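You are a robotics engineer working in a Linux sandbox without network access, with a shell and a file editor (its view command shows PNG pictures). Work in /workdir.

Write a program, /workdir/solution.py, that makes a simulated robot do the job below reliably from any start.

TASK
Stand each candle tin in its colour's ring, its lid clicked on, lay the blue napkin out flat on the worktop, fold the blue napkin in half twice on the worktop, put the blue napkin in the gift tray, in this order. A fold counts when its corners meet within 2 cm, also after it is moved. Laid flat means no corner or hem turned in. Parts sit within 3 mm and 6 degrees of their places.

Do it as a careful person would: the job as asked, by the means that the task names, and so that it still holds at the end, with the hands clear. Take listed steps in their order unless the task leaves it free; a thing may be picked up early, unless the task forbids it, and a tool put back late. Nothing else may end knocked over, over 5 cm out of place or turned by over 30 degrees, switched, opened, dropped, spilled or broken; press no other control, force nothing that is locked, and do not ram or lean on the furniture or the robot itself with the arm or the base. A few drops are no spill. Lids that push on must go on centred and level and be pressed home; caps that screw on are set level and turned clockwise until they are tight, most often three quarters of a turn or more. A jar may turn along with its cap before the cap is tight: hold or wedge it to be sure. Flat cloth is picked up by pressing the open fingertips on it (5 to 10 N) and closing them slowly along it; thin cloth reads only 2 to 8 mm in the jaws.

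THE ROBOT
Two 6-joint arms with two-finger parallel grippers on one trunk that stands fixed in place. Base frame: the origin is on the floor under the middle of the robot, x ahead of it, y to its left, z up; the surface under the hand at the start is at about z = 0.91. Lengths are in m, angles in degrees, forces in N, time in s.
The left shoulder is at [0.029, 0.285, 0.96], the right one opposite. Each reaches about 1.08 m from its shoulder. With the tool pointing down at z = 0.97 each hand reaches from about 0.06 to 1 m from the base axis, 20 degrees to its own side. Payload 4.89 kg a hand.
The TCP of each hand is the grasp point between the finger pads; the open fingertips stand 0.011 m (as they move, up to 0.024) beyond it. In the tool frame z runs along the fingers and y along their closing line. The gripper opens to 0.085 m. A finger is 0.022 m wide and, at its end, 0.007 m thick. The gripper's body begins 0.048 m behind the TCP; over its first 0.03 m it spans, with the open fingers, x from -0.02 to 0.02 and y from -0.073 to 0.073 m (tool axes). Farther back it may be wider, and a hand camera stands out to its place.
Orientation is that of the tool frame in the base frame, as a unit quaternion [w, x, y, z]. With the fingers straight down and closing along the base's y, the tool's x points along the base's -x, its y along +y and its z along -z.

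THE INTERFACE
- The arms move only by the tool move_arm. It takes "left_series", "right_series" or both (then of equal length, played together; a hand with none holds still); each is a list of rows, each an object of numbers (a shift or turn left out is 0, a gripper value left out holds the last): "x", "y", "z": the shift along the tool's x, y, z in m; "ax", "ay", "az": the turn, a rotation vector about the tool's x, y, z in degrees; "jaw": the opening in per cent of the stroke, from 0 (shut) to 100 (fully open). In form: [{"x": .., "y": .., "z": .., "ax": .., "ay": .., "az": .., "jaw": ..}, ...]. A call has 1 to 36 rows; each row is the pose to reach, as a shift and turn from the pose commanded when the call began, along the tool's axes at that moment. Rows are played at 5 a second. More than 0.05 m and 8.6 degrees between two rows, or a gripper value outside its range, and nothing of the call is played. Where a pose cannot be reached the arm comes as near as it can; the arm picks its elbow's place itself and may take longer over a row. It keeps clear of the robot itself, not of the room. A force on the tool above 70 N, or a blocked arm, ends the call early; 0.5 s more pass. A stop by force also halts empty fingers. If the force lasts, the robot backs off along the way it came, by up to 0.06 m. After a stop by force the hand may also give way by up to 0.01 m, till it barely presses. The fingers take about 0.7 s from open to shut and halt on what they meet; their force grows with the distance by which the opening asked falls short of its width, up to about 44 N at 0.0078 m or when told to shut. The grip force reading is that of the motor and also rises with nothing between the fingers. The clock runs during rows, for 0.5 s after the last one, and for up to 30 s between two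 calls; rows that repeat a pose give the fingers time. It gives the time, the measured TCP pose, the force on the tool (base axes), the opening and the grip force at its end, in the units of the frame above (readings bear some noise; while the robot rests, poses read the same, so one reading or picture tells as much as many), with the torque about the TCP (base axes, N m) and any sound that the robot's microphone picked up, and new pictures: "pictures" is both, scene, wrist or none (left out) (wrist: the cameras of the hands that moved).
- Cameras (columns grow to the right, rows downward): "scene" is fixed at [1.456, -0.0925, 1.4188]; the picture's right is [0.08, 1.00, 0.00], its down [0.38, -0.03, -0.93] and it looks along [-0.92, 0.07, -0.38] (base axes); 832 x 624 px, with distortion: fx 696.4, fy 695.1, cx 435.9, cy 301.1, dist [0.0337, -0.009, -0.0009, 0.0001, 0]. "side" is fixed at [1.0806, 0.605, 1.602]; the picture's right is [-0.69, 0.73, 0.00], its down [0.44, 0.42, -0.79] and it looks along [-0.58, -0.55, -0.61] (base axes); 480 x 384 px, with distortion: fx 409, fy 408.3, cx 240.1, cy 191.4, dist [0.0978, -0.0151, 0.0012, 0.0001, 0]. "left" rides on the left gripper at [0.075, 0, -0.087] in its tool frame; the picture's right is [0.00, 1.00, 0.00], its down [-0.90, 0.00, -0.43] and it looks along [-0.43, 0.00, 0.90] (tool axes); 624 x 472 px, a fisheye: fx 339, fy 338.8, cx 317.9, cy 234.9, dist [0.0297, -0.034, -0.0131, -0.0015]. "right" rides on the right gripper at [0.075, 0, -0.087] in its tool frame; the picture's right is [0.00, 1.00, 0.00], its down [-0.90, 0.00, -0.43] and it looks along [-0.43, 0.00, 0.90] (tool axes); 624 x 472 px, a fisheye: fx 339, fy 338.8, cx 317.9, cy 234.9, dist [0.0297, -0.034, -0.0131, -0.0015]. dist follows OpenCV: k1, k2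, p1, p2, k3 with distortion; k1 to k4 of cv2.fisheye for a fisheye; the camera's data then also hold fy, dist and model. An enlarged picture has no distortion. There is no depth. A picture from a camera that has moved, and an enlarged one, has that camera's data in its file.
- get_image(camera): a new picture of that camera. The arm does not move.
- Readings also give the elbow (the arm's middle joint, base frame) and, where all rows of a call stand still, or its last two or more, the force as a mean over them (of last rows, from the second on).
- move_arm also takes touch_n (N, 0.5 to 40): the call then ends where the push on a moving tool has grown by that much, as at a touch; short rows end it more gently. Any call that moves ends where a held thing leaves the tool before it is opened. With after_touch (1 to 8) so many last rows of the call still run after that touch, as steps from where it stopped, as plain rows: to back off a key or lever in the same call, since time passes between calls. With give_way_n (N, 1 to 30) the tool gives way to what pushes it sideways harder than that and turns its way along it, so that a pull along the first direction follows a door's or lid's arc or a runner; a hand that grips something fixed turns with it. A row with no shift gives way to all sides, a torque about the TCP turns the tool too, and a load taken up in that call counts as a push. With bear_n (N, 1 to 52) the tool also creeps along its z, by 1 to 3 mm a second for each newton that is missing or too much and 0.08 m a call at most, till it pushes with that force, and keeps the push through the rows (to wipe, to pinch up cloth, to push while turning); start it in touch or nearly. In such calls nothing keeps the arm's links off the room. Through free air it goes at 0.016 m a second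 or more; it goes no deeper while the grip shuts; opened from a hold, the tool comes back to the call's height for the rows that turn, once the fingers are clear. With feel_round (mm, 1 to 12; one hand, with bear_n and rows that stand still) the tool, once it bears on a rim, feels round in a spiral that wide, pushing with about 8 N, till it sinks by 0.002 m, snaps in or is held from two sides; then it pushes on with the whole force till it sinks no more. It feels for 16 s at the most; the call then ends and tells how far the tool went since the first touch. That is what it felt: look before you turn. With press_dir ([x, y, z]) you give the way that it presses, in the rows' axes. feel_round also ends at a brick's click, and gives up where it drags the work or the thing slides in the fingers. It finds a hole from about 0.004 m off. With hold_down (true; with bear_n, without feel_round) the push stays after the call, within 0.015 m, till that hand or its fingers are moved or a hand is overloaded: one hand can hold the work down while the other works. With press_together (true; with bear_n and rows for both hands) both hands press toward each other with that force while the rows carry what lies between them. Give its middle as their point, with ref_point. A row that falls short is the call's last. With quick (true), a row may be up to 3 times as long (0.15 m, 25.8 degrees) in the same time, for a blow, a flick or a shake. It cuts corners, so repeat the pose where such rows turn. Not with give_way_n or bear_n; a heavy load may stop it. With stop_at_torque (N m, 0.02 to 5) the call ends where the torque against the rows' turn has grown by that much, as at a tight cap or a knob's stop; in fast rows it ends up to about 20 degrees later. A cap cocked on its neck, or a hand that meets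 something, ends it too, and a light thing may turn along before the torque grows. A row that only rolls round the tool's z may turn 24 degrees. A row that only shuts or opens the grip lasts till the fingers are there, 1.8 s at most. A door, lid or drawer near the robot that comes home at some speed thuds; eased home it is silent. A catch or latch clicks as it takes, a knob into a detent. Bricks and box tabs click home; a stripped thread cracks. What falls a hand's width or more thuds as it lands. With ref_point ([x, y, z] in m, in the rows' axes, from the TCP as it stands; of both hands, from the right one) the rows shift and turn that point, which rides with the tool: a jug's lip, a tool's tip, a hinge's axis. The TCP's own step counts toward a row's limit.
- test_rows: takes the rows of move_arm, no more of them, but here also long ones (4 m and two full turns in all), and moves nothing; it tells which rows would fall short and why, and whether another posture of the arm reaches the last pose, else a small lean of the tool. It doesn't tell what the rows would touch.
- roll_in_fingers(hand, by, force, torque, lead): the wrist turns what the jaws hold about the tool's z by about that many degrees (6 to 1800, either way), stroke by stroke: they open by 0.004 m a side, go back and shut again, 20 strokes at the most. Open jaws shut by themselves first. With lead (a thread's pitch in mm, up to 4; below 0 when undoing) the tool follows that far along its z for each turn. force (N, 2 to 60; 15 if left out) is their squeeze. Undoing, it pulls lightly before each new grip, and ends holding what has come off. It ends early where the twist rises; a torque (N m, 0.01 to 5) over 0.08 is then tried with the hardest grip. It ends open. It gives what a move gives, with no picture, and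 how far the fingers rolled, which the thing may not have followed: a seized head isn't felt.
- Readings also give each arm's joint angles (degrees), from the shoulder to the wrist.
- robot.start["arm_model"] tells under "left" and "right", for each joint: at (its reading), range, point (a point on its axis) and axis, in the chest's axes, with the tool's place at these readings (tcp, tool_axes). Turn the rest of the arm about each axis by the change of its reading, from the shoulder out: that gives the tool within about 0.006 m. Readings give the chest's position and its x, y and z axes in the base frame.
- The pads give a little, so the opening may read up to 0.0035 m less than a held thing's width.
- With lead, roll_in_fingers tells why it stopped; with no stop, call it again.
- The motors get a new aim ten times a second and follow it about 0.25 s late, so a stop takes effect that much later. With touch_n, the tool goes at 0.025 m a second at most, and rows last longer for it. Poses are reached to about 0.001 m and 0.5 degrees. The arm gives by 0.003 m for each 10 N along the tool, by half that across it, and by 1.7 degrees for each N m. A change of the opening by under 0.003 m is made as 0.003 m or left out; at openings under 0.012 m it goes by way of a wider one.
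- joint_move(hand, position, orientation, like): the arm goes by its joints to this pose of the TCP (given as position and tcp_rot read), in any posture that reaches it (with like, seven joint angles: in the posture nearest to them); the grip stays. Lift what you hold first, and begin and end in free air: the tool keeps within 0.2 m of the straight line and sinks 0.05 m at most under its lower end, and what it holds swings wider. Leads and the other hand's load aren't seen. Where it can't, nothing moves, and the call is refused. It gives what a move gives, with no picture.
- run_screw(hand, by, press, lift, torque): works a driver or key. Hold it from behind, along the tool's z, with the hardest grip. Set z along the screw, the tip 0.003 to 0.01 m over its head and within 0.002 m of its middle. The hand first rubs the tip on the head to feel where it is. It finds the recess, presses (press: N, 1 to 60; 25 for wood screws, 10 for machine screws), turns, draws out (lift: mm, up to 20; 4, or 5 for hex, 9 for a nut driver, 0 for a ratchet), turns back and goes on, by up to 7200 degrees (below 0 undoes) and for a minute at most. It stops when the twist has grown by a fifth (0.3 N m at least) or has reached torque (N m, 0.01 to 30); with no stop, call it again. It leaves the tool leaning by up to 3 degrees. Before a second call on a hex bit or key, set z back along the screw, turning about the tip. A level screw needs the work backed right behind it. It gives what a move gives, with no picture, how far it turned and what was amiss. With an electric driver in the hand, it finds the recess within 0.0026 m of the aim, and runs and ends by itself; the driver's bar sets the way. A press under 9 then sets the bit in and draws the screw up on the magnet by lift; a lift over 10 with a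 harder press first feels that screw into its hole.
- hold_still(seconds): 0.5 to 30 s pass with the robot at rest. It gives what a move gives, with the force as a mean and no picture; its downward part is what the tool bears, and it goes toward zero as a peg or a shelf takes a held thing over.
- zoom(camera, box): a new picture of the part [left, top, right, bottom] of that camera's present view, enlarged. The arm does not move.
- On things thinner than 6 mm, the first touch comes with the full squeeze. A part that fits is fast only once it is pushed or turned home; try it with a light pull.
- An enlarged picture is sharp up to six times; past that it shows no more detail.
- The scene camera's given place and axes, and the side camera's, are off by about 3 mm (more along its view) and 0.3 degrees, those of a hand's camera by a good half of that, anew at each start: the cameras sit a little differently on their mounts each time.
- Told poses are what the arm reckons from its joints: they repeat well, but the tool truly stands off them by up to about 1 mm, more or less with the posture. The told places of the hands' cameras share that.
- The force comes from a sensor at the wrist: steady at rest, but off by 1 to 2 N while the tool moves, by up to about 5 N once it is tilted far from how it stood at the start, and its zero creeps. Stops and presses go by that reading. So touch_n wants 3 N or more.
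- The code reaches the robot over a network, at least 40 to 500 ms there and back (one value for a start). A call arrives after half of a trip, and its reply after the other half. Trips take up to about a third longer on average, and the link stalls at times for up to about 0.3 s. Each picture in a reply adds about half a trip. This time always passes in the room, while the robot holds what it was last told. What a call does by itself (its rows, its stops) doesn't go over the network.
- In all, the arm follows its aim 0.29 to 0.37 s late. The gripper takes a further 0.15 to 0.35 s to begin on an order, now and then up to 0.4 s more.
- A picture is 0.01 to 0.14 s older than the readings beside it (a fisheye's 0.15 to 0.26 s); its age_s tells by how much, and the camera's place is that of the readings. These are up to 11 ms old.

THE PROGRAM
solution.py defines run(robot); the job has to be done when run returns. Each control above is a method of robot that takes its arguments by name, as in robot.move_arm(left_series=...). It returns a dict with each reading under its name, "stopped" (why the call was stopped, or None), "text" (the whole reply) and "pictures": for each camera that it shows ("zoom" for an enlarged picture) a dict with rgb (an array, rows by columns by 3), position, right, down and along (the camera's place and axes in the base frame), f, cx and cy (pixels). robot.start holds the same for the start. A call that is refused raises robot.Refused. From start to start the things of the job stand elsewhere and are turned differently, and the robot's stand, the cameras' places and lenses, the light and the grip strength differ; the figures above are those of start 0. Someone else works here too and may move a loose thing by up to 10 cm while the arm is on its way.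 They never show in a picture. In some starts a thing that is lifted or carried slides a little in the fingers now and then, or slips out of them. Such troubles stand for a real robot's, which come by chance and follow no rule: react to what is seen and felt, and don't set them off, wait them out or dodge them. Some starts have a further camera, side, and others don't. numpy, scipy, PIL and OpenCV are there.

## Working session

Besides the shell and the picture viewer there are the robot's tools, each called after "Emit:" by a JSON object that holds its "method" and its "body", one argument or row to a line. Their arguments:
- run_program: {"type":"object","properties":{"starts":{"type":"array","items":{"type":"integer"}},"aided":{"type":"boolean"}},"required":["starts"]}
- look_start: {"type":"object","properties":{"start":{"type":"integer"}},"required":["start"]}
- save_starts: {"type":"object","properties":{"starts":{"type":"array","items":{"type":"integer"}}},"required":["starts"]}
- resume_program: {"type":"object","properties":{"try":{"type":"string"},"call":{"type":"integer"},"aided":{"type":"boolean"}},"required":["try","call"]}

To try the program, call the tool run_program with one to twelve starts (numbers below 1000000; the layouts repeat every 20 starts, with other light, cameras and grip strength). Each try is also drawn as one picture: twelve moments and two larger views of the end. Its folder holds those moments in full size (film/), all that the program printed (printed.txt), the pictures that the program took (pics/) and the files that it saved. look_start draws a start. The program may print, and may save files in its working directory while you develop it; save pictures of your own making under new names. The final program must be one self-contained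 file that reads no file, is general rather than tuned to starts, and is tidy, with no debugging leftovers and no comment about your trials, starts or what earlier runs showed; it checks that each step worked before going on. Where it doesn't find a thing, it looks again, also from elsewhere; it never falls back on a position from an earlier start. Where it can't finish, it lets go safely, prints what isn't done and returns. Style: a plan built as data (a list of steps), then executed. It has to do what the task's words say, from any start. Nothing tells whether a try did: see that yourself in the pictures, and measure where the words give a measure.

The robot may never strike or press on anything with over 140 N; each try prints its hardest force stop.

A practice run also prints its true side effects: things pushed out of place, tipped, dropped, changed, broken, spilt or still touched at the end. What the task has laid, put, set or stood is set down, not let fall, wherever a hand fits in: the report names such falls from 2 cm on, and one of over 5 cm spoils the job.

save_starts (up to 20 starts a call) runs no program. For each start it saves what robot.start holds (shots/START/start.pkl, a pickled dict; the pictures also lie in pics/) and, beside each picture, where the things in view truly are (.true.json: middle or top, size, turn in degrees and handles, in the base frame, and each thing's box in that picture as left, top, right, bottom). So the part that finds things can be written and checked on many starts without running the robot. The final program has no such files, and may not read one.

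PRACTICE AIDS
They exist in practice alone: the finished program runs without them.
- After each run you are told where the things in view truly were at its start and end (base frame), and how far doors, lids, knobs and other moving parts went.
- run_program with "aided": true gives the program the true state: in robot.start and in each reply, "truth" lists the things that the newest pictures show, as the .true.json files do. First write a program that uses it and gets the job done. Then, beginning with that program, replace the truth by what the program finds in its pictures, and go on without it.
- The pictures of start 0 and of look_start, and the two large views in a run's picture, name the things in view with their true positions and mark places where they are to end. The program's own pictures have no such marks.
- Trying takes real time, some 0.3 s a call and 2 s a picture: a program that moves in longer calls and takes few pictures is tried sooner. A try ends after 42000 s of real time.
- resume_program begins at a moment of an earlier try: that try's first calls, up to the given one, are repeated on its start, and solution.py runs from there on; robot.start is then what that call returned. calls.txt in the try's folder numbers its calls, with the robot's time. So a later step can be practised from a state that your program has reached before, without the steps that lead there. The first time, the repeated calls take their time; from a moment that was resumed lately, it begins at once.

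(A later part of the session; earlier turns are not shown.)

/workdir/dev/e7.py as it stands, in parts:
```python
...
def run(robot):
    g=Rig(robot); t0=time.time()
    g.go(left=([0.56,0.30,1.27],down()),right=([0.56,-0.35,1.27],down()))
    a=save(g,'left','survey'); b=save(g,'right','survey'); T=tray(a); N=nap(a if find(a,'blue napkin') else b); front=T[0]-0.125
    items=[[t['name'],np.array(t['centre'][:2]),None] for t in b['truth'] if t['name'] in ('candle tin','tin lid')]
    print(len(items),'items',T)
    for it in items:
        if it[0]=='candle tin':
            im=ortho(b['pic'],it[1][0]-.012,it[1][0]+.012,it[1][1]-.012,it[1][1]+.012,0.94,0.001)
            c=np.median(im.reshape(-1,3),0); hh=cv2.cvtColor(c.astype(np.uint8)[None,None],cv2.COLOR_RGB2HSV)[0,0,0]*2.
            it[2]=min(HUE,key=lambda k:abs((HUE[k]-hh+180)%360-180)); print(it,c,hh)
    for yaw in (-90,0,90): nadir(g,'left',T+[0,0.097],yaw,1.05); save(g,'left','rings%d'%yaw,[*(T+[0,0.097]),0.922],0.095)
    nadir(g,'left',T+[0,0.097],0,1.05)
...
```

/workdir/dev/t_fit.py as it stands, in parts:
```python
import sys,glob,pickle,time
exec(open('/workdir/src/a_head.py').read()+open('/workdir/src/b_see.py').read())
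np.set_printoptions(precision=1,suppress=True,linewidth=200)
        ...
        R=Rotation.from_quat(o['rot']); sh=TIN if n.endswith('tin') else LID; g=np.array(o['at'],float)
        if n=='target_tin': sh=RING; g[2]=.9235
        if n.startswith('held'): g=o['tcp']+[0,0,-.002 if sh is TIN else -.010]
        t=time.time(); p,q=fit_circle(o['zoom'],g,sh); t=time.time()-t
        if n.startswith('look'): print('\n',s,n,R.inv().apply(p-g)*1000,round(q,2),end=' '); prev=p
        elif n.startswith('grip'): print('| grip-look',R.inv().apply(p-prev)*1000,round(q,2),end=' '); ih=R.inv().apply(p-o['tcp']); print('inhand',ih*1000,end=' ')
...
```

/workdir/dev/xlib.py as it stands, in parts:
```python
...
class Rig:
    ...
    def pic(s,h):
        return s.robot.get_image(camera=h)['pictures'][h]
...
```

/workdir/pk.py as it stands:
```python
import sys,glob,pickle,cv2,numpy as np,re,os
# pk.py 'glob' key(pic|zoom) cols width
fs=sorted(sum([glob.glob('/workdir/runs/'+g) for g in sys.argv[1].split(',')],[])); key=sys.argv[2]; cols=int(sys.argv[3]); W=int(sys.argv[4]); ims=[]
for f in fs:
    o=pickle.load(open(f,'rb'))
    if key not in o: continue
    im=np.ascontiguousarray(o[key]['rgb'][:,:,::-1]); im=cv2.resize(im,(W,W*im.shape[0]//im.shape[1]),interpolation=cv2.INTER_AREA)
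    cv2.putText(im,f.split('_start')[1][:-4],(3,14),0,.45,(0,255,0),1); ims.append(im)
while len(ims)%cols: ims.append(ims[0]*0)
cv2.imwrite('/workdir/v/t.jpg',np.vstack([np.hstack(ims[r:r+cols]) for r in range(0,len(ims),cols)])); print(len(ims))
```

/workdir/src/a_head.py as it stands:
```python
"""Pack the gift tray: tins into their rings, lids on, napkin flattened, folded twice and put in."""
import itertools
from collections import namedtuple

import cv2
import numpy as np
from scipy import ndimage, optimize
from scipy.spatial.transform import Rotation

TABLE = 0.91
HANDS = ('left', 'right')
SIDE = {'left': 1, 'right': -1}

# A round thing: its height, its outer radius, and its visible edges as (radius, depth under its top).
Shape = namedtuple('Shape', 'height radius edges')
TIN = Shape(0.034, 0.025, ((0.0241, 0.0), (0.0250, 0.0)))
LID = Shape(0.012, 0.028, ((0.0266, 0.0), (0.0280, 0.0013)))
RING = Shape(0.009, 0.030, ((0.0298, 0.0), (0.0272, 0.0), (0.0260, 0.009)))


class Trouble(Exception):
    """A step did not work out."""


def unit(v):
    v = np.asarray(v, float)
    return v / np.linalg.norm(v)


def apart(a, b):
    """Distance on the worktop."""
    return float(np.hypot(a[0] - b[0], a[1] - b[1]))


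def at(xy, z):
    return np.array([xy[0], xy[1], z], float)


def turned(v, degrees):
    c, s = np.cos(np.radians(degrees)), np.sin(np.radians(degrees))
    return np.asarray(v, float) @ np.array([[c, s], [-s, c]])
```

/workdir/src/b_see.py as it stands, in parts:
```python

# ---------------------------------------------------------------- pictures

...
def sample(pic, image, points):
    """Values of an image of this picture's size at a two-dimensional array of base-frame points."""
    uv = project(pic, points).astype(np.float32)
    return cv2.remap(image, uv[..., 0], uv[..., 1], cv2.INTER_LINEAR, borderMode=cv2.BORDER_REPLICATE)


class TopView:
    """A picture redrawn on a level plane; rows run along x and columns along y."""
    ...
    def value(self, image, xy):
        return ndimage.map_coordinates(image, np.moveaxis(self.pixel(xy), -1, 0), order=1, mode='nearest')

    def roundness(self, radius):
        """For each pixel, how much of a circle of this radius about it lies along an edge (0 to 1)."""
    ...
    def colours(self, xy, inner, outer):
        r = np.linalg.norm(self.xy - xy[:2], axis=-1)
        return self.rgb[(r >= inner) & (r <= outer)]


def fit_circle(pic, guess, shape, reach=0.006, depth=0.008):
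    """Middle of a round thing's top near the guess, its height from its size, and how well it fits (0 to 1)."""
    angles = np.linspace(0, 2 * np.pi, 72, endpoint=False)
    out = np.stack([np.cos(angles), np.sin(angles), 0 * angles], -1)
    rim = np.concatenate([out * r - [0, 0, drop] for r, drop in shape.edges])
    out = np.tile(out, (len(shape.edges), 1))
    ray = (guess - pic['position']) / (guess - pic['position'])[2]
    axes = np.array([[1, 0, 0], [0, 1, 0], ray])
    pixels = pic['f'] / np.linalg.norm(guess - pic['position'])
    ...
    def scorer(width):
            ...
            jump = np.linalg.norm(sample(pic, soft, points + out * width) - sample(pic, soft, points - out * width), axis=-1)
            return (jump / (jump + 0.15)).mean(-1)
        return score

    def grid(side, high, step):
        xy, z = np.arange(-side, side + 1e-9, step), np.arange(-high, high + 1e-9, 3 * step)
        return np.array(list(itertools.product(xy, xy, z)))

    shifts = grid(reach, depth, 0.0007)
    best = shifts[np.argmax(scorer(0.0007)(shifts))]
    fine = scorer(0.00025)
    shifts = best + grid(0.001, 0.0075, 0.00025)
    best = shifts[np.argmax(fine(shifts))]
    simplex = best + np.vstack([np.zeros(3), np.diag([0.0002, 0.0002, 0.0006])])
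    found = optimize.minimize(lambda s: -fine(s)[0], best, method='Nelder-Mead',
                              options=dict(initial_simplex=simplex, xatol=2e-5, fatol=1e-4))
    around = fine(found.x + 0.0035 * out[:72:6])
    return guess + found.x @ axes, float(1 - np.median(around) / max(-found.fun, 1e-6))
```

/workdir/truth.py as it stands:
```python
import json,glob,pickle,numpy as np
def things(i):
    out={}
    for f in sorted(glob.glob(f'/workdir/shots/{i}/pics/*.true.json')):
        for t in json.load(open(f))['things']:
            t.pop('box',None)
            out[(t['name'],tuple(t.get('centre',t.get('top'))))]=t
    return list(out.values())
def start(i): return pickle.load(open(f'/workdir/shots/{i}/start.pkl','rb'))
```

```bash
cd /workdir && sed -i 's/LID = Shape(0.012, 0.028, ((0.0266, 0.0), (0.0280, 0.0013)))/LID = Shape(0.012, 0.028, ((0.0271, 0.0), (0.0285, 0.0013)))/; s/RING = Shape(0.009, 0.030, ((0.0298, 0.0), (0.0272, 0.0), (0.0260, 0.009)))/RING = Shape(0.008, 0.030, ((0.0298, 0.0), (0.0272, 0.0), (0.0259, 0.008)))/' src/a_head.py && python3 - <<'EOF'
s=open('/workdir/src/b_see.py').read()
old=s[s.index("    shifts = grid(reach, depth, 0.0007)"):s.index("    simplex = best")]
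new='''    coarse, fine = scorer(0.0007), scorer(0.00025)
    shifts = grid(reach, depth, 0.0007)
    scores, leads = coarse(shifts), []
    for _ in range(3):
        leads.append(shifts[np.argmax(scores)])
        scores[np.linalg.norm((shifts - leads[-1]) * [1, 1, 0.25], axis=1) < 0.0015] = 0
    shifts = np.concatenate([lead + grid(0.001, 0.006, 0.00025) for lead in leads])
    best = shifts[np.argmax(fine(shifts))]
'''
open('/workdir/src/b_see.py','w').write(s.replace(old,new))
EOF
sed -i 's/g\[2\]=.9235/g[2]=.9225/' dev/t_fit.py; python3 dev/t_fit.py | grep -v '^ 0' | cut -c1-150; python3 pk.py '008_start18/*held_lid.pkl,008_start4/*held_lid.pkl' zoom 4 300
```

```text
 4 look_tin [-6.1 -2.   3. ] 0.61 | grip-look [ 0.9  0.6 -0.9] 0.45 inhand [-0.7 -2.1  2.2] | ring z 4.6 0.53 | held-grip [-0.1 -0.1  0.4] 0.49 
 4 look_tin [-2.8 -3.2  4.2] 0.6 | grip-look [-0.5  0.5  0.3] 0.54 inhand [-3.3 -2.5  6.4] | ring z 4.7 0.53 | held-grip [-0.1 -0.2  0.4] 0.52 
 4 look_tin [-4.4 -2.   4.3] 0.56 | grip-look [-0.6  1.   0.3] 0.46 inhand [-3.6 -2.8  8.3] | ring z 3.6 0.29 | held-grip [-0.4  0.1  0.4] 0.51 
 4 look_tin [-3.  -3.8  4.3] 0.59 | grip-look [-0.5  0.2  0.3] 0.52 inhand [-4.4 -2.9  6.9] | ring z 4.5 0.52 | held-grip [-0.  -0.4  0.2] 0.5 
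 4 look_lid [-4.9 -1.1 11.6] 0.64 | grip-look [-3.3 -0.3 -3.3] 0.69 inhand [-8.  -3.  18.8] | held-grip [ 0.1  0.1 -5.1] 0.64 
 4 look_lid [  0.2   1.4 -12. ] 0.26 | grip-look [-279.8  -31.6   27.2] 0.7 inhand [-204.9  -30.2  118.3] | held-grip [ 209.5   28.5 -118. ] 0.17 
 4 look_lid [-3.3 -2.6 11.5] 0.65 | grip-look [-3.3  1.1 -3.3] 0.67 inhand [-6.3 -2.9 17.7] | held-grip [-0.2 -0.2 -0.3] 0.65 
 4 look_lid [-3.3 -3.4 11.7] 0.65 | grip-look [-3.1  1.2 -3.4] 0.68 inhand [-4.9 -2.7 19.6] | held-grip [ 0.2 -0.4 -0.5] 0.68 
 12 look_tin [0.  0.  0.3] 0.6 | grip-look [ 0.3 -1.3 -0.2] 0.51 inhand [-0.1 -0.3  1.9] | ring z 0.7 0.54 | held-grip [-0.1 -0.4 -0.2] 0.53 
 12 look_tin [ 0.7 -2.   0.2] 0.6 | grip-look [-0.3 -1.1  0. ] 0.53 inhand [ 0.6 -0.6  3.6] | ring z 0.7 0.54 | held-grip [-0.2 -0.   0.1] 0.5 
 12 look_tin [ 0.4 -0.9  0.1] 0.58 | grip-look [-0.2  0.   0.1] 0.52 inhand [-0.8 -0.7  1.8] | ring z 0.6 0.53 | held-grip [ 0.3 -0.2  0.5] 0.51 
 12 look_tin [ 1.  -1.7  0. ] 0.59 | grip-look [-0.5 -1.5  0.3] 0.52 inhand [-1.5 -0.5  2.3] | ring z -13.1 0.31 | held-grip [0.6 0.1 0.1] 0.53 
 12 look_lid [-0.3 -1.7  7.4] 0.69 | grip-look [-3.5 -2.1 -3.7] 0.66 inhand [-3.  -0.4 12.1] | held-grip [-0.3 -0.1  0.4] 0.62 
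 12 look_lid [-1.2  0.8  7.3] 0.69 | grip-look [-3.  -0.  -3.6] 0.66 inhand [-0.7 -0.6 11.8] | held-grip [-0.3  0.  -0.2] 0.65 
 12 look_lid [ 2.2 -2.3  7.2] 0.69 | grip-look [-3.2  0.1 -3.4] 0.66 inhand [-1.7 -0.7 12.5] | held-grip [ 0.3  0.2 -0.2] 0.65 
 12 look_lid [0.2 0.6 7.3] 0.7 | grip-look [-3.4 -1.4 -3.7] 0.67 inhand [-2.7 -0.7 13.9] | held-grip [ 0.1 -0.1  0.1] 0.64 
 18 look_tin [-0.1  0.9 -4.5] 0.53 | grip-look [ 0.2 -0.9 -0.2] 0.52 inhand [-0.3  0.7 -2.7] | ring z -4.3 0.53 | held-grip [-0.5  0.2 -0.2] 0.52 
 18 look_tin [ 0.4  0.8 -4.8] 0.54 | grip-look [-0.1 -0.4 -0.3] 0.53 inhand [ 0.1  0.8 -3.1] | ring z -4.3 0.53 | held-grip [-0.   0.1 -0. ] 0.53 
 18 look_tin [ 0.3  1.2 -4.9] 0.57 | grip-look [ 0.1 -0.1  0.1] 0.55 inhand [ 0.2  0.8 -2.7] | ring z -4.5 0.28 | held-grip [-0.3  0.1  0.1] 0.53 
 18 look_tin [-0.8  0.6 -4.6] 0.56 | grip-look [-0.6 -0.3 -0.5] 0.52 inhand [-0.   1.1 -2.5] | ring z -4.1 0.54 | held-grip [ 3.3  0.4 -4.4] 0.37 
 18 look_lid [ 2.  -0.1  2.7] 0.66 | grip-look [-3.1  1.1 -4.6] 0.67 inhand [-3.5  1.3  9.4] | held-grip [-0.3 -0.8 -2.4] 0.52 
 18 look_lid [0.9 0.5 2.2] 0.68 | grip-look [-3.2  1.  -3.8] 0.68 inhand [-3.6  1.1  8.3] | held-grip [-1.  -0.4 -1.2] 0.57 
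 18 look_lid [1.9 0.6 2.8] 0.69 | grip-look [-3.4  1.6 -4.5] 0.67 inhand [-3.9  0.9  8.5] | held-grip [-1.  -1.  -1.5] 0.53 
 18 look_lid [1.2 1.3 2.4] 0.65 | grip-look [-3.9  0.3 -4.4] 0.67 inhand [-2.4  1.   8.6] | held-grip [-1.8 -0.1  0.2] 0.65 0.15439581871032715
8
```

View /workdir/v/t.jpg

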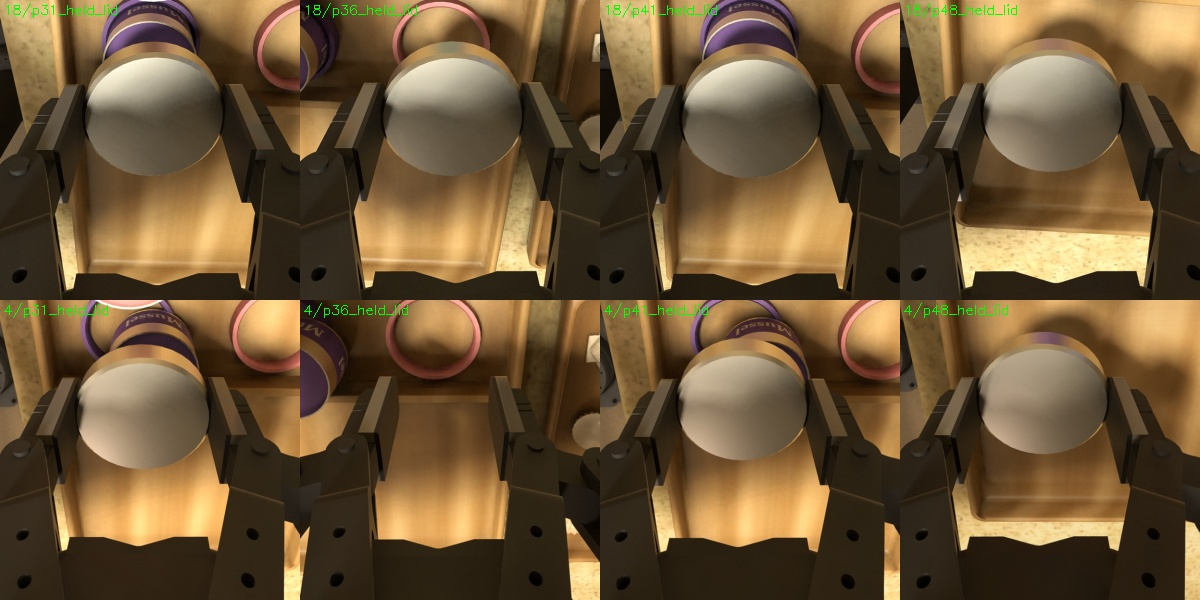

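```bash
cd /workdir && sed -i 's/LID = Shape(0.012, 0.028, .*/LID = Shape(0.012, 0.028, ((0.0261, 0.0), (0.0275, 0.0013)))/' src/a_head.py && python3 - <<'EOF'
s=open('/workdir/src/b_see.py').read()
old=s[s.index("def fit_circle"):]
new='''def fit_circle(pic, guess, shape, reach=0.007, depth=0.008, hinge=None):
    """Fit a round thing near the guess. Gives the middle of its top (the height follows from its size),
    its tilt about the hinge axis in degrees, and how clearly it stands out (0 to 1)."""
    angles = np.linspace(0, 2 * np.pi, 72, endpoint=False)
    spokes = np.stack([np.cos(angles), np.sin(angles), 0 * angles], -1)
    rim = np.concatenate([spokes * r - [0, 0, drop] for r, drop in shape.edges])
    out = np.tile(spokes, (len(shape.edges), 1))
    ray = guess - pic['position']
    axes = np.array([[1, 0, 0], [0, 1, 0], ray / ray[2]])
    tone = np.log(pic['rgb'].astype(np.float32) + 20)

    def scorer(width):
        soft = cv2.GaussianBlur(tone, (0, 0), max(0.7 * width * pic['f'] / np.linalg.norm(ray), 0.5))

        def score(shifts, tilt=0.0):
            lean = Rotation.identity() if hinge is None else Rotation.from_rotvec(hinge * tilt, degrees=True)
            points = (guess + np.atleast_2d(shifts) @ axes)[:, None] + lean.apply(rim)
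            jump = sample(pic, soft, points + out * width) - sample(pic, soft, points - out * width)
            jump = np.linalg.norm(jump, axis=-1)
            return (jump / (jump + 0.15)).mean(-1)
        return score

    def grid(side, high, step):
        xy, z = np.arange(-side, side + 1e-9, step), np.arange(-high, high + 1e-9, 3 * step)
        return np.array(list(itertools.product(xy, xy, z)))

    coarse, fine = scorer(0.0007), scorer(0.00025)
    wide, close = grid(reach, depth, 0.0007), grid(0.001, 0.006, 0.00025)
    fits = []
    for tilt in (0,) if hinge is None else range(-12, 13, 3):
        shifts = wide[np.argmax(coarse(wide, tilt))] + close
        first = np.append(shifts[np.argmax(fine(shifts, tilt))] * 1000, tilt)
        simplex = first + np.vstack([np.zeros(4), np.diag([0.2, 0.2, 0.6, 1.0])])
        fits.append(optimize.minimize(lambda v: -fine(v[:3] / 1000, v[3])[0], first, method='Nelder-Mead',
                                      options=dict(initial_simplex=simplex, xatol=0.05, fatol=1e-4)))
    best = min(fits, key=lambda fit: fit.fun)
    shift, tilt = best.x[:3] / 1000, 0.0 if hinge is None else best.x[3]
    beside = np.median(fine(shift + 0.0035 * spokes[::6], tilt))
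    return guess + shift @ axes, tilt, float(1 - beside / max(-best.fun, 1e-6))

'''
open('/workdir/src/b_see.py','w').write(s.replace(old,new))
s=open('/workdir/dev/t_fit.py').read()
s=s.replace("p,q=fit_circle(o['zoom'],g,sh); t=time.time()-t","p,tl,q=fit_circle(o['zoom'],g,sh,hinge=R.apply([0,1,0]) if n[:4] in ('held','grip') else None); t=time.time()-t").replace("round(q,2)","round(q,2),round(tl)")
open('/workdir/dev/t_fit.py','w').write(s)
EOF
python3 dev/t_fit.py | cut -c1-160
```

```text
 0 look_tin [ 0.8  0.1 -3.6] 0.51 0 | grip-look [ 0.5 -0.7 -0.8] 0.48 0 inhand [ 1.9 -0.1 -2. ] | ring z -3.8 0.51 0 | held-grip [-0.9 -0.   0.1] 0.47 0 
 0 look_tin [ 0.3  0.  -3.6] 0.54 0 | grip-look [ 0.4 -0.3 -0.7] 0.48 0 inhand [ 1.  -0.2 -1.2] | ring z -3.6 0.52 0 | held-grip [-0.4  0.1  0.5] 0.46 0 
 0 look_tin [ 3.3 -3.5 -9.2] 0.15 0 | grip-look [ -39.7 -138.5    5.3] 0.48 0 inhand [ 0.6 -0.1 -1.4] | ring z -2.0 0.3 0 | held-grip [ 0.  -0.2  0.3] 0.47 0 
 0 look_tin [ 3.  -0.8 -3.9] 0.55 0 | grip-look [-0.4  0.  -0.2] 0.47 0 inhand [ 1.4  0.1 -1.9] | ring z -3.4 0.51 0 | held-grip [-0.1  0.   0.2] 0.47 0 
 0 look_lid [ 1.4 -0.  -3.8] 0.6 0 | grip-look [-0.1 -1.  -0.3] 0.6 0 inhand [ 0.6 -0.1  6. ] | held-grip [-0.9  0.1 -0. ] 0.61 0 
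 0 look_lid [ 0.7  0.6 -3.7] 0.61 0 | grip-look [ 0.3 -0.5 -0.7] 0.59 0 inhand [ 1.5 -0.3  6.1] | held-grip [-0.3  0.2  0.1] 0.62 0 
 0 look_lid [ 1.6 -1.2 -4. ] 0.62 0 | grip-look [-0.3  1.  -0.1] 0.59 0 inhand [ 0.7 -0.2  6.2] | held-grip [-0.1 -0.1 -0.5] 0.6 0 
 0 look_lid [ 1.5  0.2 -3.9] 0.62 0 | grip-look [ 0.   0.2 -0.6] 0.59 0 inhand [ 1.6 -0.3  5.7] | held-grip [-0.2  0.5 -0. ] 0.59 0 
 4 look_tin [-6.1 -2.   3. ] 0.61 0 | grip-look [-0.8  0.5  1.5] 0.49 -3 inhand [-2.4 -2.2  4.6] | ring z 4.7 0.53 0 | held-grip [ 0.1 -0.2  0.2] 0.48 -2 
 4 look_tin [-2.8 -3.2  4.2] 0.6 0 | grip-look [-0.4  0.5  0.2] 0.54 0 inhand [-3.2 -2.5  6.3] | ring z 4.7 0.53 0 | held-grip [-0.2 -0.2  0.5] 0.52 0 
 4 look_tin [-4.4 -2.   4.2] 0.56 0 | grip-look [-0.9  0.9  2.8] 0.49 4 inhand [-3.9 -2.9 10.7] | ring z -8.8 0.27 0 | held-grip [ 0.3  0.3 -2.5] 0.5 0 
 4 look_tin [-3.  -3.8  4.3] 0.59 0 | grip-look [-0.4  0.2  0.2] 0.52 0 inhand [-4.3 -2.9  6.8] | ring z 4.5 0.52 0 | held-grip [-0.3 -0.4  0.6] 0.51 0 
 4 look_lid [-4.6 -1.   4.2] 0.65 0 | grip-look [-0.8 -0.2  0.3] 0.68 0 inhand [-5.1 -2.9 15. ] | held-grip [ 0.   0.1 -4.8] 0.64 0 
 4 look_lid [-0.   5.2 -2.8] 0.18 0 | grip-look [-269.7  -34.3   10.6] 0.71 0 inhand [-195.   -29.1  111. ] | held-grip [ 193.9   23.7 -110.6] 0.23 12 
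 4 look_lid [-3.  -2.4  4. ] 0.66 0 | grip-look [-0.7  1.   0.2] 0.67 0 inhand [-3.3 -2.8 13.8] | held-grip [-0.3 -0.2 -0.1] 0.64 0 
 4 look_lid [-3.  -3.5  4.2] 0.65 0 | grip-look [-0.5  1.4  0.2] 0.68 0 inhand [-1.9 -2.6 15.6] | held-grip [ 0.2 -0.4 -0.5] 0.68 0 
 12 look_tin [0.  0.  0.3] 0.6 0 | grip-look [ 0.3 -1.3 -0.1] 0.51 0 inhand [-0.1 -0.3  1.9] | ring z 0.7 0.54 0 | held-grip [ 0.1 -0.4 -0.3] 0.53 0 
 12 look_tin [ 0.7 -2.   0.2] 0.6 0 | grip-look [-0.3 -1.1 -0. ] 0.53 0 inhand [ 0.6 -0.6  3.6] | ring z 0.7 0.54 0 | held-grip [-0.3 -0.   0.3] 0.51 0 
 12 look_tin [ 0.4 -0.9  0.1] 0.58 0 | grip-look [-0.3  0.   0.1] 0.52 0 inhand [-0.8 -0.7  1.8] | ring z 0.6 0.53 0 | held-grip [ 0.3 -0.2  0.5] 0.51 0 
 12 look_tin [ 1.  -1.7  0. ] 0.59 0 | grip-look [-0.6 -1.5  0.4] 0.52 0 inhand [-1.5 -0.5  2.4] | ring z -7.9 0.24 0 | held-grip [ 0.6  0.  -0. ] 0.53 0 
 12 look_lid [-0.3 -1.7  0.1] 0.69 0 | grip-look [-0.8 -2.1  0.1] 0.66 0 inhand [-0.2 -0.4  8.6] | held-grip [-0.2 -0.1  0.2] 0.62 0 
 12 look_lid [-1.2  0.8  0.1] 0.7 0 | grip-look [-0.3  0.   0.1] 0.66 0 inhand [ 2.  -0.6  8.3] | held-grip [-0.3  0.1 -0.1] 0.65 0 
 12 look_lid [ 2.1 -2.2 -0.1] 0.69 0 | grip-look [-0.3  0.   0.2] 0.67 0 inhand [ 1.1 -0.7  8.9] | held-grip [0.  0.2 0.2] 0.65 -1 
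 12 look_lid [ 0.2  0.6 -0. ] 0.69 0 | grip-look [-0.7 -1.4  0. ] 0.67 0 inhand [ 0.  -0.7 10.3] | held-grip [ 0.  -0.1  0.2] 0.64 0 
 18 look_tin [-0.1  0.9 -4.5] 0.53 0 | grip-look [ 0.1 -0.9 -0.1] 0.52 0 inhand [-0.3  0.7 -2.6] | ring z -4.3 0.53 0 | held-grip [-0.4  0.2 -0.4] 0.52 0 
 18 look_tin [ 0.4  0.8 -4.7] 0.54 0 | grip-look [-0.1 -0.4 -0.4] 0.54 0 inhand [ 0.1  0.8 -3.1] | ring z -4.3 0.53 0 | held-grip [-0.2  0.2  0.2] 0.53 0 
 18 look_tin [ 0.3  1.2 -4.9] 0.57 0 | grip-look [ 0.1 -0.1  0.2] 0.55 0 inhand [ 0.1  0.7 -2.7] | ring z -4.6 0.28 0 | held-grip [-0.2  0.1 -0.1] 0.53 0 
 18 look_tin [-0.8  0.6 -4.5] 0.56 0 | grip-look [-0.6 -0.4 -0.6] 0.52 0 inhand [ 0.   1.  -2.6] | ring z -4.1 0.54 0 | held-grip [-0.4  0.1  0.4] 0.51 -5 
 18 look_lid [ 0.9 -0.  -4.6] 0.66 0 | grip-look [-0.5  0.4 -0.8] 0.66 0 inhand [-0.7  1.3  5.8] | held-grip [-0.9 -0.2  0.3] 0.63 -6 
 18 look_lid [ 0.2  0.8 -4.8] 0.68 0 | grip-look [-0.7  0.3 -0.4] 0.67 0 inhand [-0.7  1.   4.8] | held-grip [-0.2 -0.3 -0. ] 0.63 -5 
 18 look_lid [ 1.1  0.9 -4.5] 0.68 0 | grip-look [-0.9  0.8 -0.9] 0.67 0 inhand [-1.   0.9  4.9] | held-grip [-0.9 -0.4  0.4] 0.64 -5 
 18 look_lid [-0.5  1.4 -4.7] 0.65 0 | grip-look [-1.2 -0.4 -0.5] 0.66 0 inhand [0.4 1.  5.2] | held-grip [-0.3 -0.1  0.4] 0.68 -4 1.2728939056396484
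```

```bash
cd /workdir && cat > dev/t_det.py <<'EOF'
import sys,glob,pickle,time
exec(open('/workdir/src/a_head.py').read()+open('/workdir/src/b_see.py').read())
sys.path.insert(0,'/workdir')
import truth as TR
np.set_printoptions(precision=2,suppress=True,linewidth=200)
data=[]
for f in sorted(glob.glob('runs/00[45]_*/survey.pkl')):
    o=pickle.load(open(f,'rb')); s=int(f.split('start')[1].split('/')[0]); data.append((s,o['pictures']['right'],o['pictures']['left']))
for s in (0,4,12,18): data.append((s,*[pickle.load(open(f'runs/008_start{s}/p0{k}_survey.pkl','rb'))['pic'] for k in (2,1)]))
rows=[]
for s,pr,pl in data:
    th=TR.things(s); T=[t for t in th if t['name']=='gift tray' and 'centre' in t]
    for sh,nm in ((TIN,'candle tin'),(LID,'tin lid')):
        v=TopView(pr,(.65,-.33),(.28,.38),TABLE+sh.height); m=v.roundness(np.mean([e[0] for e in sh.edges]))
        pk=np.argwhere((m==ndimage.maximum_filter(m,25))&(m>0.25))
        for i,j in pk:
            p=v.xy[i,j]; t=min([t for t in th if 'centre' in t],key=lambda t:apart(t['centre'],p)); d=apart(t['centre'],p)
            c=v.colours(p,0.005,0.018); med=np.median(c,0); bg=np.median(v.colours(p,0.04,0.07),0)
            rows.append((nm,t['name'] if d<0.025 else 'none',float(m[i,j]),np.log(med[0]/med[1]),np.log(med[2]/med[1]),np.log(bg[0]/bg[1]),np.log(bg[2]/bg[1]),med[1],s,d*1000))
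import matplotlib; matplotlib.use('Agg'); import matplotlib.pyplot as plt
fig,ax=plt.subplots(2,2,figsize=(12,9))
for k,nm in enumerate(('candle tin','tin lid')):
    for n,c in (('candle tin','r'),('tin lid','b'),(None,'k')):
        R=np.array([r[2:] for r in rows if r[0]==nm and (r[1]==n or (n is None and r[1] not in ('candle tin','tin lid')))])
        if len(R): ax[k,0].scatter(R[:,1],R[:,2],c=c,s=12); ax[k,1].scatter(R[:,0],R[:,7].clip(0,30),c=c,s=12); ax[k,0].scatter(R[:,3],R[:,4],c='y',s=3)
    ax[k,0].set_title(nm+' search: log r/g, log b/g'); ax[k,1].set_title('score vs err')
plt.tight_layout(); plt.savefig('v/t.jpg',dpi=80)
EOF
python3 dev/t_det.py
```

```text
Traceback (most recent call last):
  File "/workdir/dev/t_det.py", line 20, in <module>
    import matplotlib; matplotlib.use('Agg'); import matplotlib.pyplot as plt
    ^^^^^^^^^^^^^^^^^
ModuleNotFoundError: No module named 'matplotlib'
```

View /workdir/v/t.jpg

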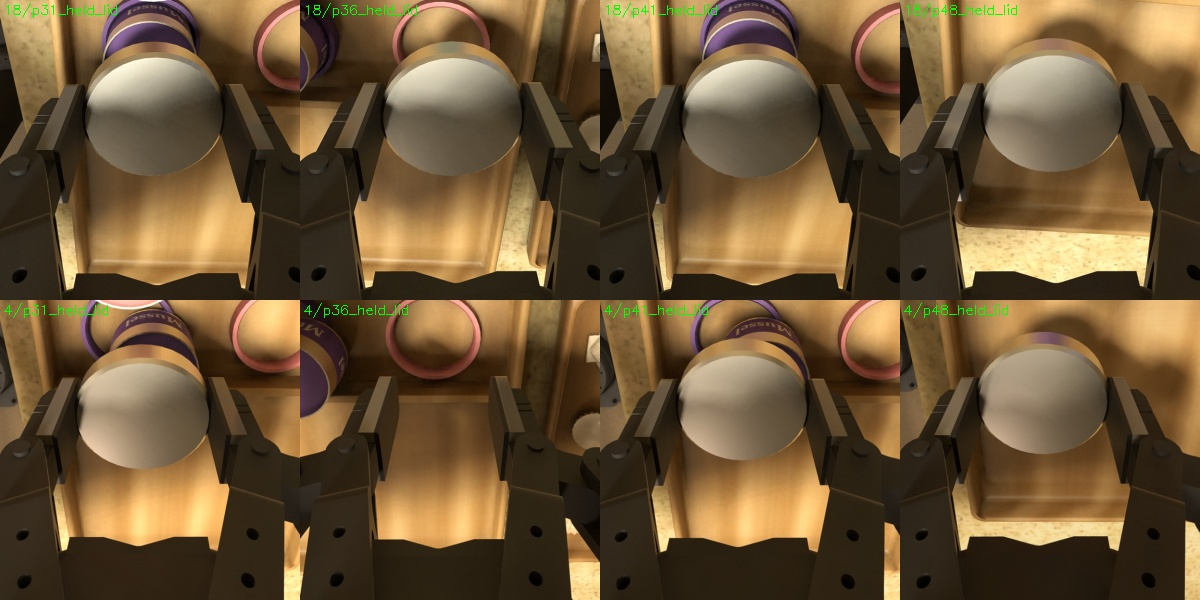

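```bash
cd /workdir && python3 - <<'EOF'
s=open('dev/t_det.py').read()
s=s[:s.index('import matplotlib')]+'''
def cls(a,b): return 'teal' if a<-0.15 else 'purple' if b>0.15 else 'orange' if b<-0.55 else 'pink/grey'
for nm in ('candle tin','tin lid'):
    for n in ('candle tin','tin lid','none'):
        for c in ('teal','purple','orange','pink/grey'):
            R=np.array([r[2:] for r in rows if r[0]==nm and (r[1]==n or n=='none' and r[1] not in('candle tin','tin lid')) and cls(r[3],r[4])==c])
            if len(R): print(nm,'|',n,c,len(R),'score',np.sort(R[:,0])[[0,len(R)//2,-1]],'rg',np.sort(R[:,1])[[0,-1]],'bg',np.sort(R[:,2])[[0,-1]],'rel rg',np.sort(R[:,1]-R[:,3])[[0,-1]],'rel bg',np.sort(R[:,2]-R[:,4])[[0,-1]],'err',R[:,7].max().round())
print(len(data))
'''
open('dev/t_det.py','w').write(s)
EOF
python3 dev/t_det.py
```

```text
candle tin | candle tin teal 18 score [0.55 0.91 0.94] rg [-0.69 -0.19] bg [-0.27 -0.08] rel rg [-0.81 -0.31] rel bg [0.15 0.31] err 22.0
candle tin | candle tin purple 17 score [0.37 0.91 0.93] rg [0.33 0.39] bg [0.29 0.46] rel rg [0.15 0.35] rel bg [0.69 0.83] err 19.0
candle tin | candle tin orange 19 score [0.37 0.85 0.91] rg [0.2  0.55] bg [-1.2  -0.59] rel rg [0.12 0.36] rel bg [-0.74 -0.23] err 24.0
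candle tin | candle tin pink/grey 28 score [0.39 0.74 0.87] rg [-0.11  0.43] bg [-0.42  0.15] rel rg [-0.24  0.3 ] rel bg [-0.06  0.49] err 25.0
candle tin | tin lid pink/grey 64 score [0.67 0.82 0.97] rg [0.   0.18] bg [-0.3   0.02] rel rg [-0.1   0.14] rel bg [0.08 0.35] err 18.0
candle tin | none teal 96 score [0.25 0.35 0.52] rg [-0.3  -0.15] bg [-0.05  0.24] rel rg [-0.44  0.04] rel bg [-0.17  0.62] err 112.0
candle tin | none purple 4 score [0.27 0.35 0.36] rg [-0.14 -0.11] bg [0.16 0.2 ] rel rg [-0.08  0.08] rel bg [0.07 0.37] err 60.0
candle tin | none orange 30 score [0.25 0.28 0.5 ] rg [0.1  0.38] bg [-0.75 -0.56] rel rg [-0.03  0.19] rel bg [-0.43 -0.09] err 297.0
candle tin | none pink/grey 1162 score [0.25 0.29 0.55] rg [-0.15  0.33] bg [-0.55  0.14] rel rg [-0.33  0.3 ] rel bg [-0.42  0.62] err 437.0
tin lid | candle tin teal 22 score [0.4  0.85 0.89] rg [-0.71 -0.16] bg [-0.27 -0.09] rel rg [-0.81 -0.28] rel bg [0.1  0.32] err 22.0
tin lid | candle tin purple 17 score [0.42 0.85 0.89] rg [0.3  0.39] bg [0.23 0.47] rel rg [0.15 0.35] rel bg [0.6  0.83] err 21.0
tin lid | candle tin orange 20 score [0.3  0.8  0.86] rg [0.19 0.55] bg [-1.2  -0.59] rel rg [0.1  0.35] rel bg [-0.72 -0.14] err 21.0
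tin lid | candle tin pink/grey 39 score [0.38 0.5  0.83] rg [-0.07  0.44] bg [-0.55 -0.05] rel rg [-0.14  0.32] rel bg [-0.2   0.32] err 24.0
tin lid | tin lid pink/grey 64 score [0.64 0.83 0.96] rg [0.   0.18] bg [-0.3   0.02] rel rg [-0.1   0.13] rel bg [0.08 0.35] err 8.0
tin lid | none teal 90 score [0.26 0.36 0.53] rg [-0.29 -0.15] bg [-0.11  0.23] rel rg [-0.44  0.06] rel bg [-0.05  0.61] err 112.0
tin lid | none purple 6 score [0.29 0.32 0.56] rg [-0.15 -0.09] bg [0.15 0.2 ] rel rg [-0.22  0.04] rel bg [0.07 0.45] err 95.0
tin lid | none orange 24 score [0.25 0.27 0.31] rg [0.12 0.39] bg [-0.75 -0.57] rel rg [-0.02  0.19] rel bg [-0.36 -0.09] err 297.0
tin lid | none pink/grey 741 score [0.25 0.28 0.55] rg [-0.15  0.3 ] bg [-0.55  0.14] rel rg [-0.34  0.31] rel bg [-0.39  0.61] err 415.0
16
```

```bash
cd /workdir && cat > src/c_find.py <<'EOF'

# ---------------------------------------------------------------- finding things

def tint(pixels):
    """Log ratios red/green and blue/green: they do not depend on how bright the light is."""
    r, g, b = np.median(pixels, 0) + 1
    return np.log([r / g, b / g])


def colour_of(shade):
    """Name of a tint; pink, grey and white are too alike to tell one by one and all count as pale."""
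    red, blue = shade
    return 'teal' if red < -0.12 else 'purple' if blue > 0.18 else 'orange' if blue < -0.52 else 'pale'


def find_discs(pic, centre, half):
    """The tins and lids in view, each placed as it would be at the height of a tin and of a lid."""
    z = TABLE + (TIN.height + LID.height) / 2
    view = TopView(pic, centre, half, z)
    score = np.maximum(view.roundness(0.025), view.roundness(0.0265))
    grey = np.log(view.rgb.mean(-1) + 20)
    pattern = np.abs(cv2.GaussianBlur(grey, (0, 0), 1.5) - cv2.GaussianBlur(grey, (0, 0), 4))
    discs = []
    for i, j in sorted(np.argwhere((score > 0.5) & (score == ndimage.maximum_filter(score, 9))),
                       key=lambda ij: -score[tuple(ij)]):
        xy = view.xy[i, j]
        plain = np.median(pattern[np.linalg.norm(view.xy - xy, axis=-1) < 0.016]) < 0.02
        if plain and all(apart(xy, other.seen) > 0.04 for other in discs):
            discs.append(Disc(at(xy, z), pic['position'], tint(view.colours(xy, 0.005, 0.018)), score[i, j]))
    return discs


class Disc(namedtuple('Disc', 'seen eye shade score')):
    """A round top along the line of sight from the eye through the point where it was seen."""

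    def top(self, shape):
        ray = self.seen - self.eye
        return self.eye + ray * (TABLE + shape.height - self.eye[2]) / ray[2]


def find_slots(pic, centre, half, filled, turn):
    """Middle and turn of the pattern of four rings; filled tells which of them hold a tin."""
    views = [TopView(pic, centre, half, z) for z in (RING_TOP, TIN_TOP)]
    maps = [(views[0].roundness(0.030) + views[0].roundness(0.026)) / 2, views[1].roundness(0.026)]
    maps = [ndimage.maximum_filter(m, 3) for m in maps]
    xy, best = views[0].xy[::2, ::2], (0.0, None, None)
    for angle in turn + np.arange(-30, 31, 1.5):
        score = np.mean([views[0].value(maps[full], xy + slot) for full, slot in zip(filled, turned(SLOTS, angle))], 0)
        if score.max() > best[0]:
            best = (score.max(), xy.reshape(-1, 2)[score.argmax()], angle)
    return best[1:] if best[0] > 0.45 else None


def ring_colours(pic, places):
    """The colour of each ring, as the sharing out of the four colours that fits best."""
    shades = np.array([tint(TopView(pic, xy, 0.04, RING_TOP, 0.0005).colours(xy, 0.027, 0.0293)) for xy in places])
    return max(itertools.permutations(COLOURS), key=lambda order: np.sum(shades * [COLOURS[c] for c in order]))


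def find_edge(pic, beyond):
    """x of the worktop's front edge: the longest sharp line across, short of the given point."""
    view = TopView(pic, beyond - [0.06, 0], (0.05, 0.25), TABLE)
    tone = cv2.GaussianBlur(np.log(view.rgb + 20), (0, 0), 1)
    jump = np.median(np.linalg.norm(np.gradient(tone, axis=0), axis=-1) * view.seen, axis=1)
    lines = np.flatnonzero((jump > 0.5 * jump.max()) & (jump == ndimage.maximum_filter1d(jump, 7)))
    return view.xy[lines[-1], 0, 0]


def blue(view):
    """Mask of the napkin's blue in a top view, with the white stripes between filled in."""
    r, g, b = np.moveaxis(cv2.GaussianBlur(view.rgb, (0, 0), 0.001 / view.step), -1, 0)
    mask = (((b - r) / (b + r + 10) > 0.06) & (b > 1.02 * g) & (g > r) & view.seen).astype(np.uint8)
    for operation, size in ((cv2.MORPH_OPEN, 0.003), (cv2.MORPH_CLOSE, 0.015)):
        n = 2 * int(size / view.step / 2) + 1
        mask = cv2.morphologyEx(mask, operation, cv2.getStructuringElement(cv2.MORPH_ELLIPSE, (n, n)))
    return mask


def outline(view, mask):
    """Anticlockwise outline of the largest patch of the mask, or None if it is too small for the napkin."""
    contours, _ = cv2.findContours(mask, cv2.RETR_EXTERNAL, cv2.CHAIN_APPROX_NONE)
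    largest = max(contours, key=cv2.contourArea, default=None)
    if largest is None or cv2.contourArea(largest) * view.step ** 2 < 0.006:
        return None
    points = view.xy[largest[:, 0, 1], largest[:, 0, 0]]
    return points if cv2.contourArea(points.astype(np.float32), True) > 0 else points[::-1]

EOF
python3 - <<'EOF'
s=open('/workdir/src/a_head.py').read()
s=s.replace('''

class Trouble''','''COLOURS = {'teal': (-0.6, 0.0), 'orange': (0.2, -0.8), 'purple': (0.2, 0.6), 'pink': (0.2, 0.1)}  # as tints

# The gift tray, from the middle of its four rings.
SLOTS = np.array([[-0.048, -0.037], [-0.048, 0.037], [0.048, -0.037], [0.048, 0.037]])
NAPKIN_BED = np.array([0.0, -0.173])
TRAY_HALF = 0.103
TRAY_FLOOR = TABLE + 0.005
RING_TOP = TRAY_FLOOR + RING.height
TIN_TOP = TRAY_FLOOR + TIN.height
LID_TOP = TIN_TOP + 0.002


class Trouble''',1)
open('/workdir/src/a_head.py','w').write(s)
EOF
cat > dev/t_det2.py <<'EOF'
import sys,glob,pickle,time
exec(''.join(open(f'/workdir/src/{n}.py').read() for n in ('a_head','b_see','c_find')))
sys.path.insert(0,'/workdir')
import truth as TR
np.set_printoptions(precision=2,suppress=True,linewidth=200)
data=[]
for f in sorted(glob.glob('runs/00[45]_*/survey.pkl')):
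    o=pickle.load(open(f,'rb')); s=int(f.split('start')[1].split('/')[0]); data.append((s,o['pictures']['right'],o['pictures']['left']))
for s in (0,4,12,18): data.append((s,*[pickle.load(open(f'runs/008_start{s}/p0{k}_survey.pkl','rb'))['pic'] for k in (2,1)]))
for s,pr,pl in data:
    th=TR.things(s); T=[t for t in th if t['name']=='gift tray' and 'top' in t]; T=np.array(T[0]['top'][:2])+[0,.076] if T else np.zeros(2)
    t=time.time(); D=find_discs(pr,(.65,-.33),(.28,.38)); t1=time.time()-t; t=time.time()
    c,a=find_slots(pl,(.62,.45),.3,[0]*4,0); t2=time.time()-t
    cols=ring_colours(pl,c+turned(SLOTS,a)); e=find_edge(pl,c+[-.103,-.1])
    print(s,'tray',(c-T)*1000,a,''.join(x[:2] for x in cols),'edge',round((e-T[0])*1000),len(D),' '.join('%s%.2f'%(colour_of(d.shade)[0],d.score)+('(%.2f)'%(d.shade@[1,.6]) if colour_of(d.shade)=='pale' else '') for d in D))
print(t1,t2)
EOF
python3 dev/t_det2.py
```

```text
11 tray [-1. 96.] 0.0 puorpite edge -117 8 p0.96(-0.03) t0.92 p0.91 o0.91 p0.90(-0.03) p0.89(-0.01) p0.87(0.00) p0.86(0.36)
13 tray [-3. 96.] 0.0 puorpite edge -146 8 p0.92 t0.90 p0.88(0.01) p0.87(0.01) o0.87 p0.78(0.03) p0.77(0.01) p0.76(0.28)
2 tray [-1. 94.] 0.0 puorpite edge -143 8 p0.93(-0.01) t0.93 p0.91 p0.91(0.00) p0.91(-0.03) o0.85 p0.81(0.34) p0.80(-0.00)
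9 tray [-1. 92.] 0.0 puorpite edge -143 8 p0.91 t0.91 p0.87(-0.01) o0.86 p0.81(-0.02) p0.80(-0.00) p0.76(0.22) p0.75(0.02)
0 tray [ -3. 100.] 0.0 puorpite edge -148 8 t0.92 p0.90 p0.87(-0.01) p0.85(0.00) o0.83 p0.81(-0.03) p0.74(-0.03) p0.72(0.10)
11 tray [-1. 94.] 0.0 puorpite edge -117 8 p0.96(-0.03) p0.91 t0.91 o0.91 p0.90(-0.02) p0.89(-0.01) p0.86(0.00) p0.86(0.36)
13 tray [-5. 96.] 0.0 puorpite edge -146 8 p0.92 t0.90 p0.88(0.01) p0.88(0.01) o0.83 p0.76(0.29) p0.75(0.03) p0.73(0.02)
16 tray [-1. 92.] 0.0 puorpite edge -146 8 o0.91 t0.87 p0.85 p0.84(0.05) p0.82(-0.02) p0.81(-0.02) p0.79(-0.01) p0.75(0.27)
17 tray [-1. 96.] 0.0 puorpite edge -143 8 t0.93 p0.92(0.01) p0.91 o0.90 p0.87(0.04) p0.79(0.35) p0.77(-0.00) p0.77(-0.01)
2 tray [-1. 94.] 0.0 puorpite edge -143 8 p0.93(-0.01) t0.93 p0.91 p0.91(0.00) p0.91(-0.03) o0.85 p0.81(0.34) p0.80(-0.00)
3 tray [-3. 92.] 1.5 puorpite edge -146 8 t0.92 p0.91(-0.00) o0.88 p0.88 p0.80(-0.01) p0.77(0.00) p0.77(-0.01) p0.72(0.16)
9 tray [-1. 92.] 0.0 puorpite edge -144 8 p0.92 t0.91 p0.88(-0.01) o0.86 p0.82(-0.00) p0.81(-0.02) p0.77(0.02) p0.75(0.22)
0 tray [-3. 96.] 0.0 puorpite edge -147 8 t0.93 p0.90 p0.86(0.00) p0.84(-0.01) o0.82 p0.77(0.14) p0.77(-0.02) p0.76(-0.03)
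4 tray [-3. 88.] 0.0 puorpite edge -145 7 t0.89 p0.89(-0.00) p0.88 p0.86(0.01) p0.83(-0.02) p0.82(0.27) p0.82(-0.00)
12 tray [-3. 94.] 1.5 puorpite edge -146 8 t0.93 p0.93 p0.89(-0.02) p0.86(0.01) o0.86 p0.86(-0.04) p0.84(-0.02) p0.78(0.33)
18 tray [-1. 96.] 1.5 puorpite edge -146 8 p0.90 t0.88 p0.86(0.31) o0.82 p0.77(0.02) p0.76(0.02) p0.76(0.04) p0.75(-0.00)
0.6498122215270996 1.2939560413360596
```

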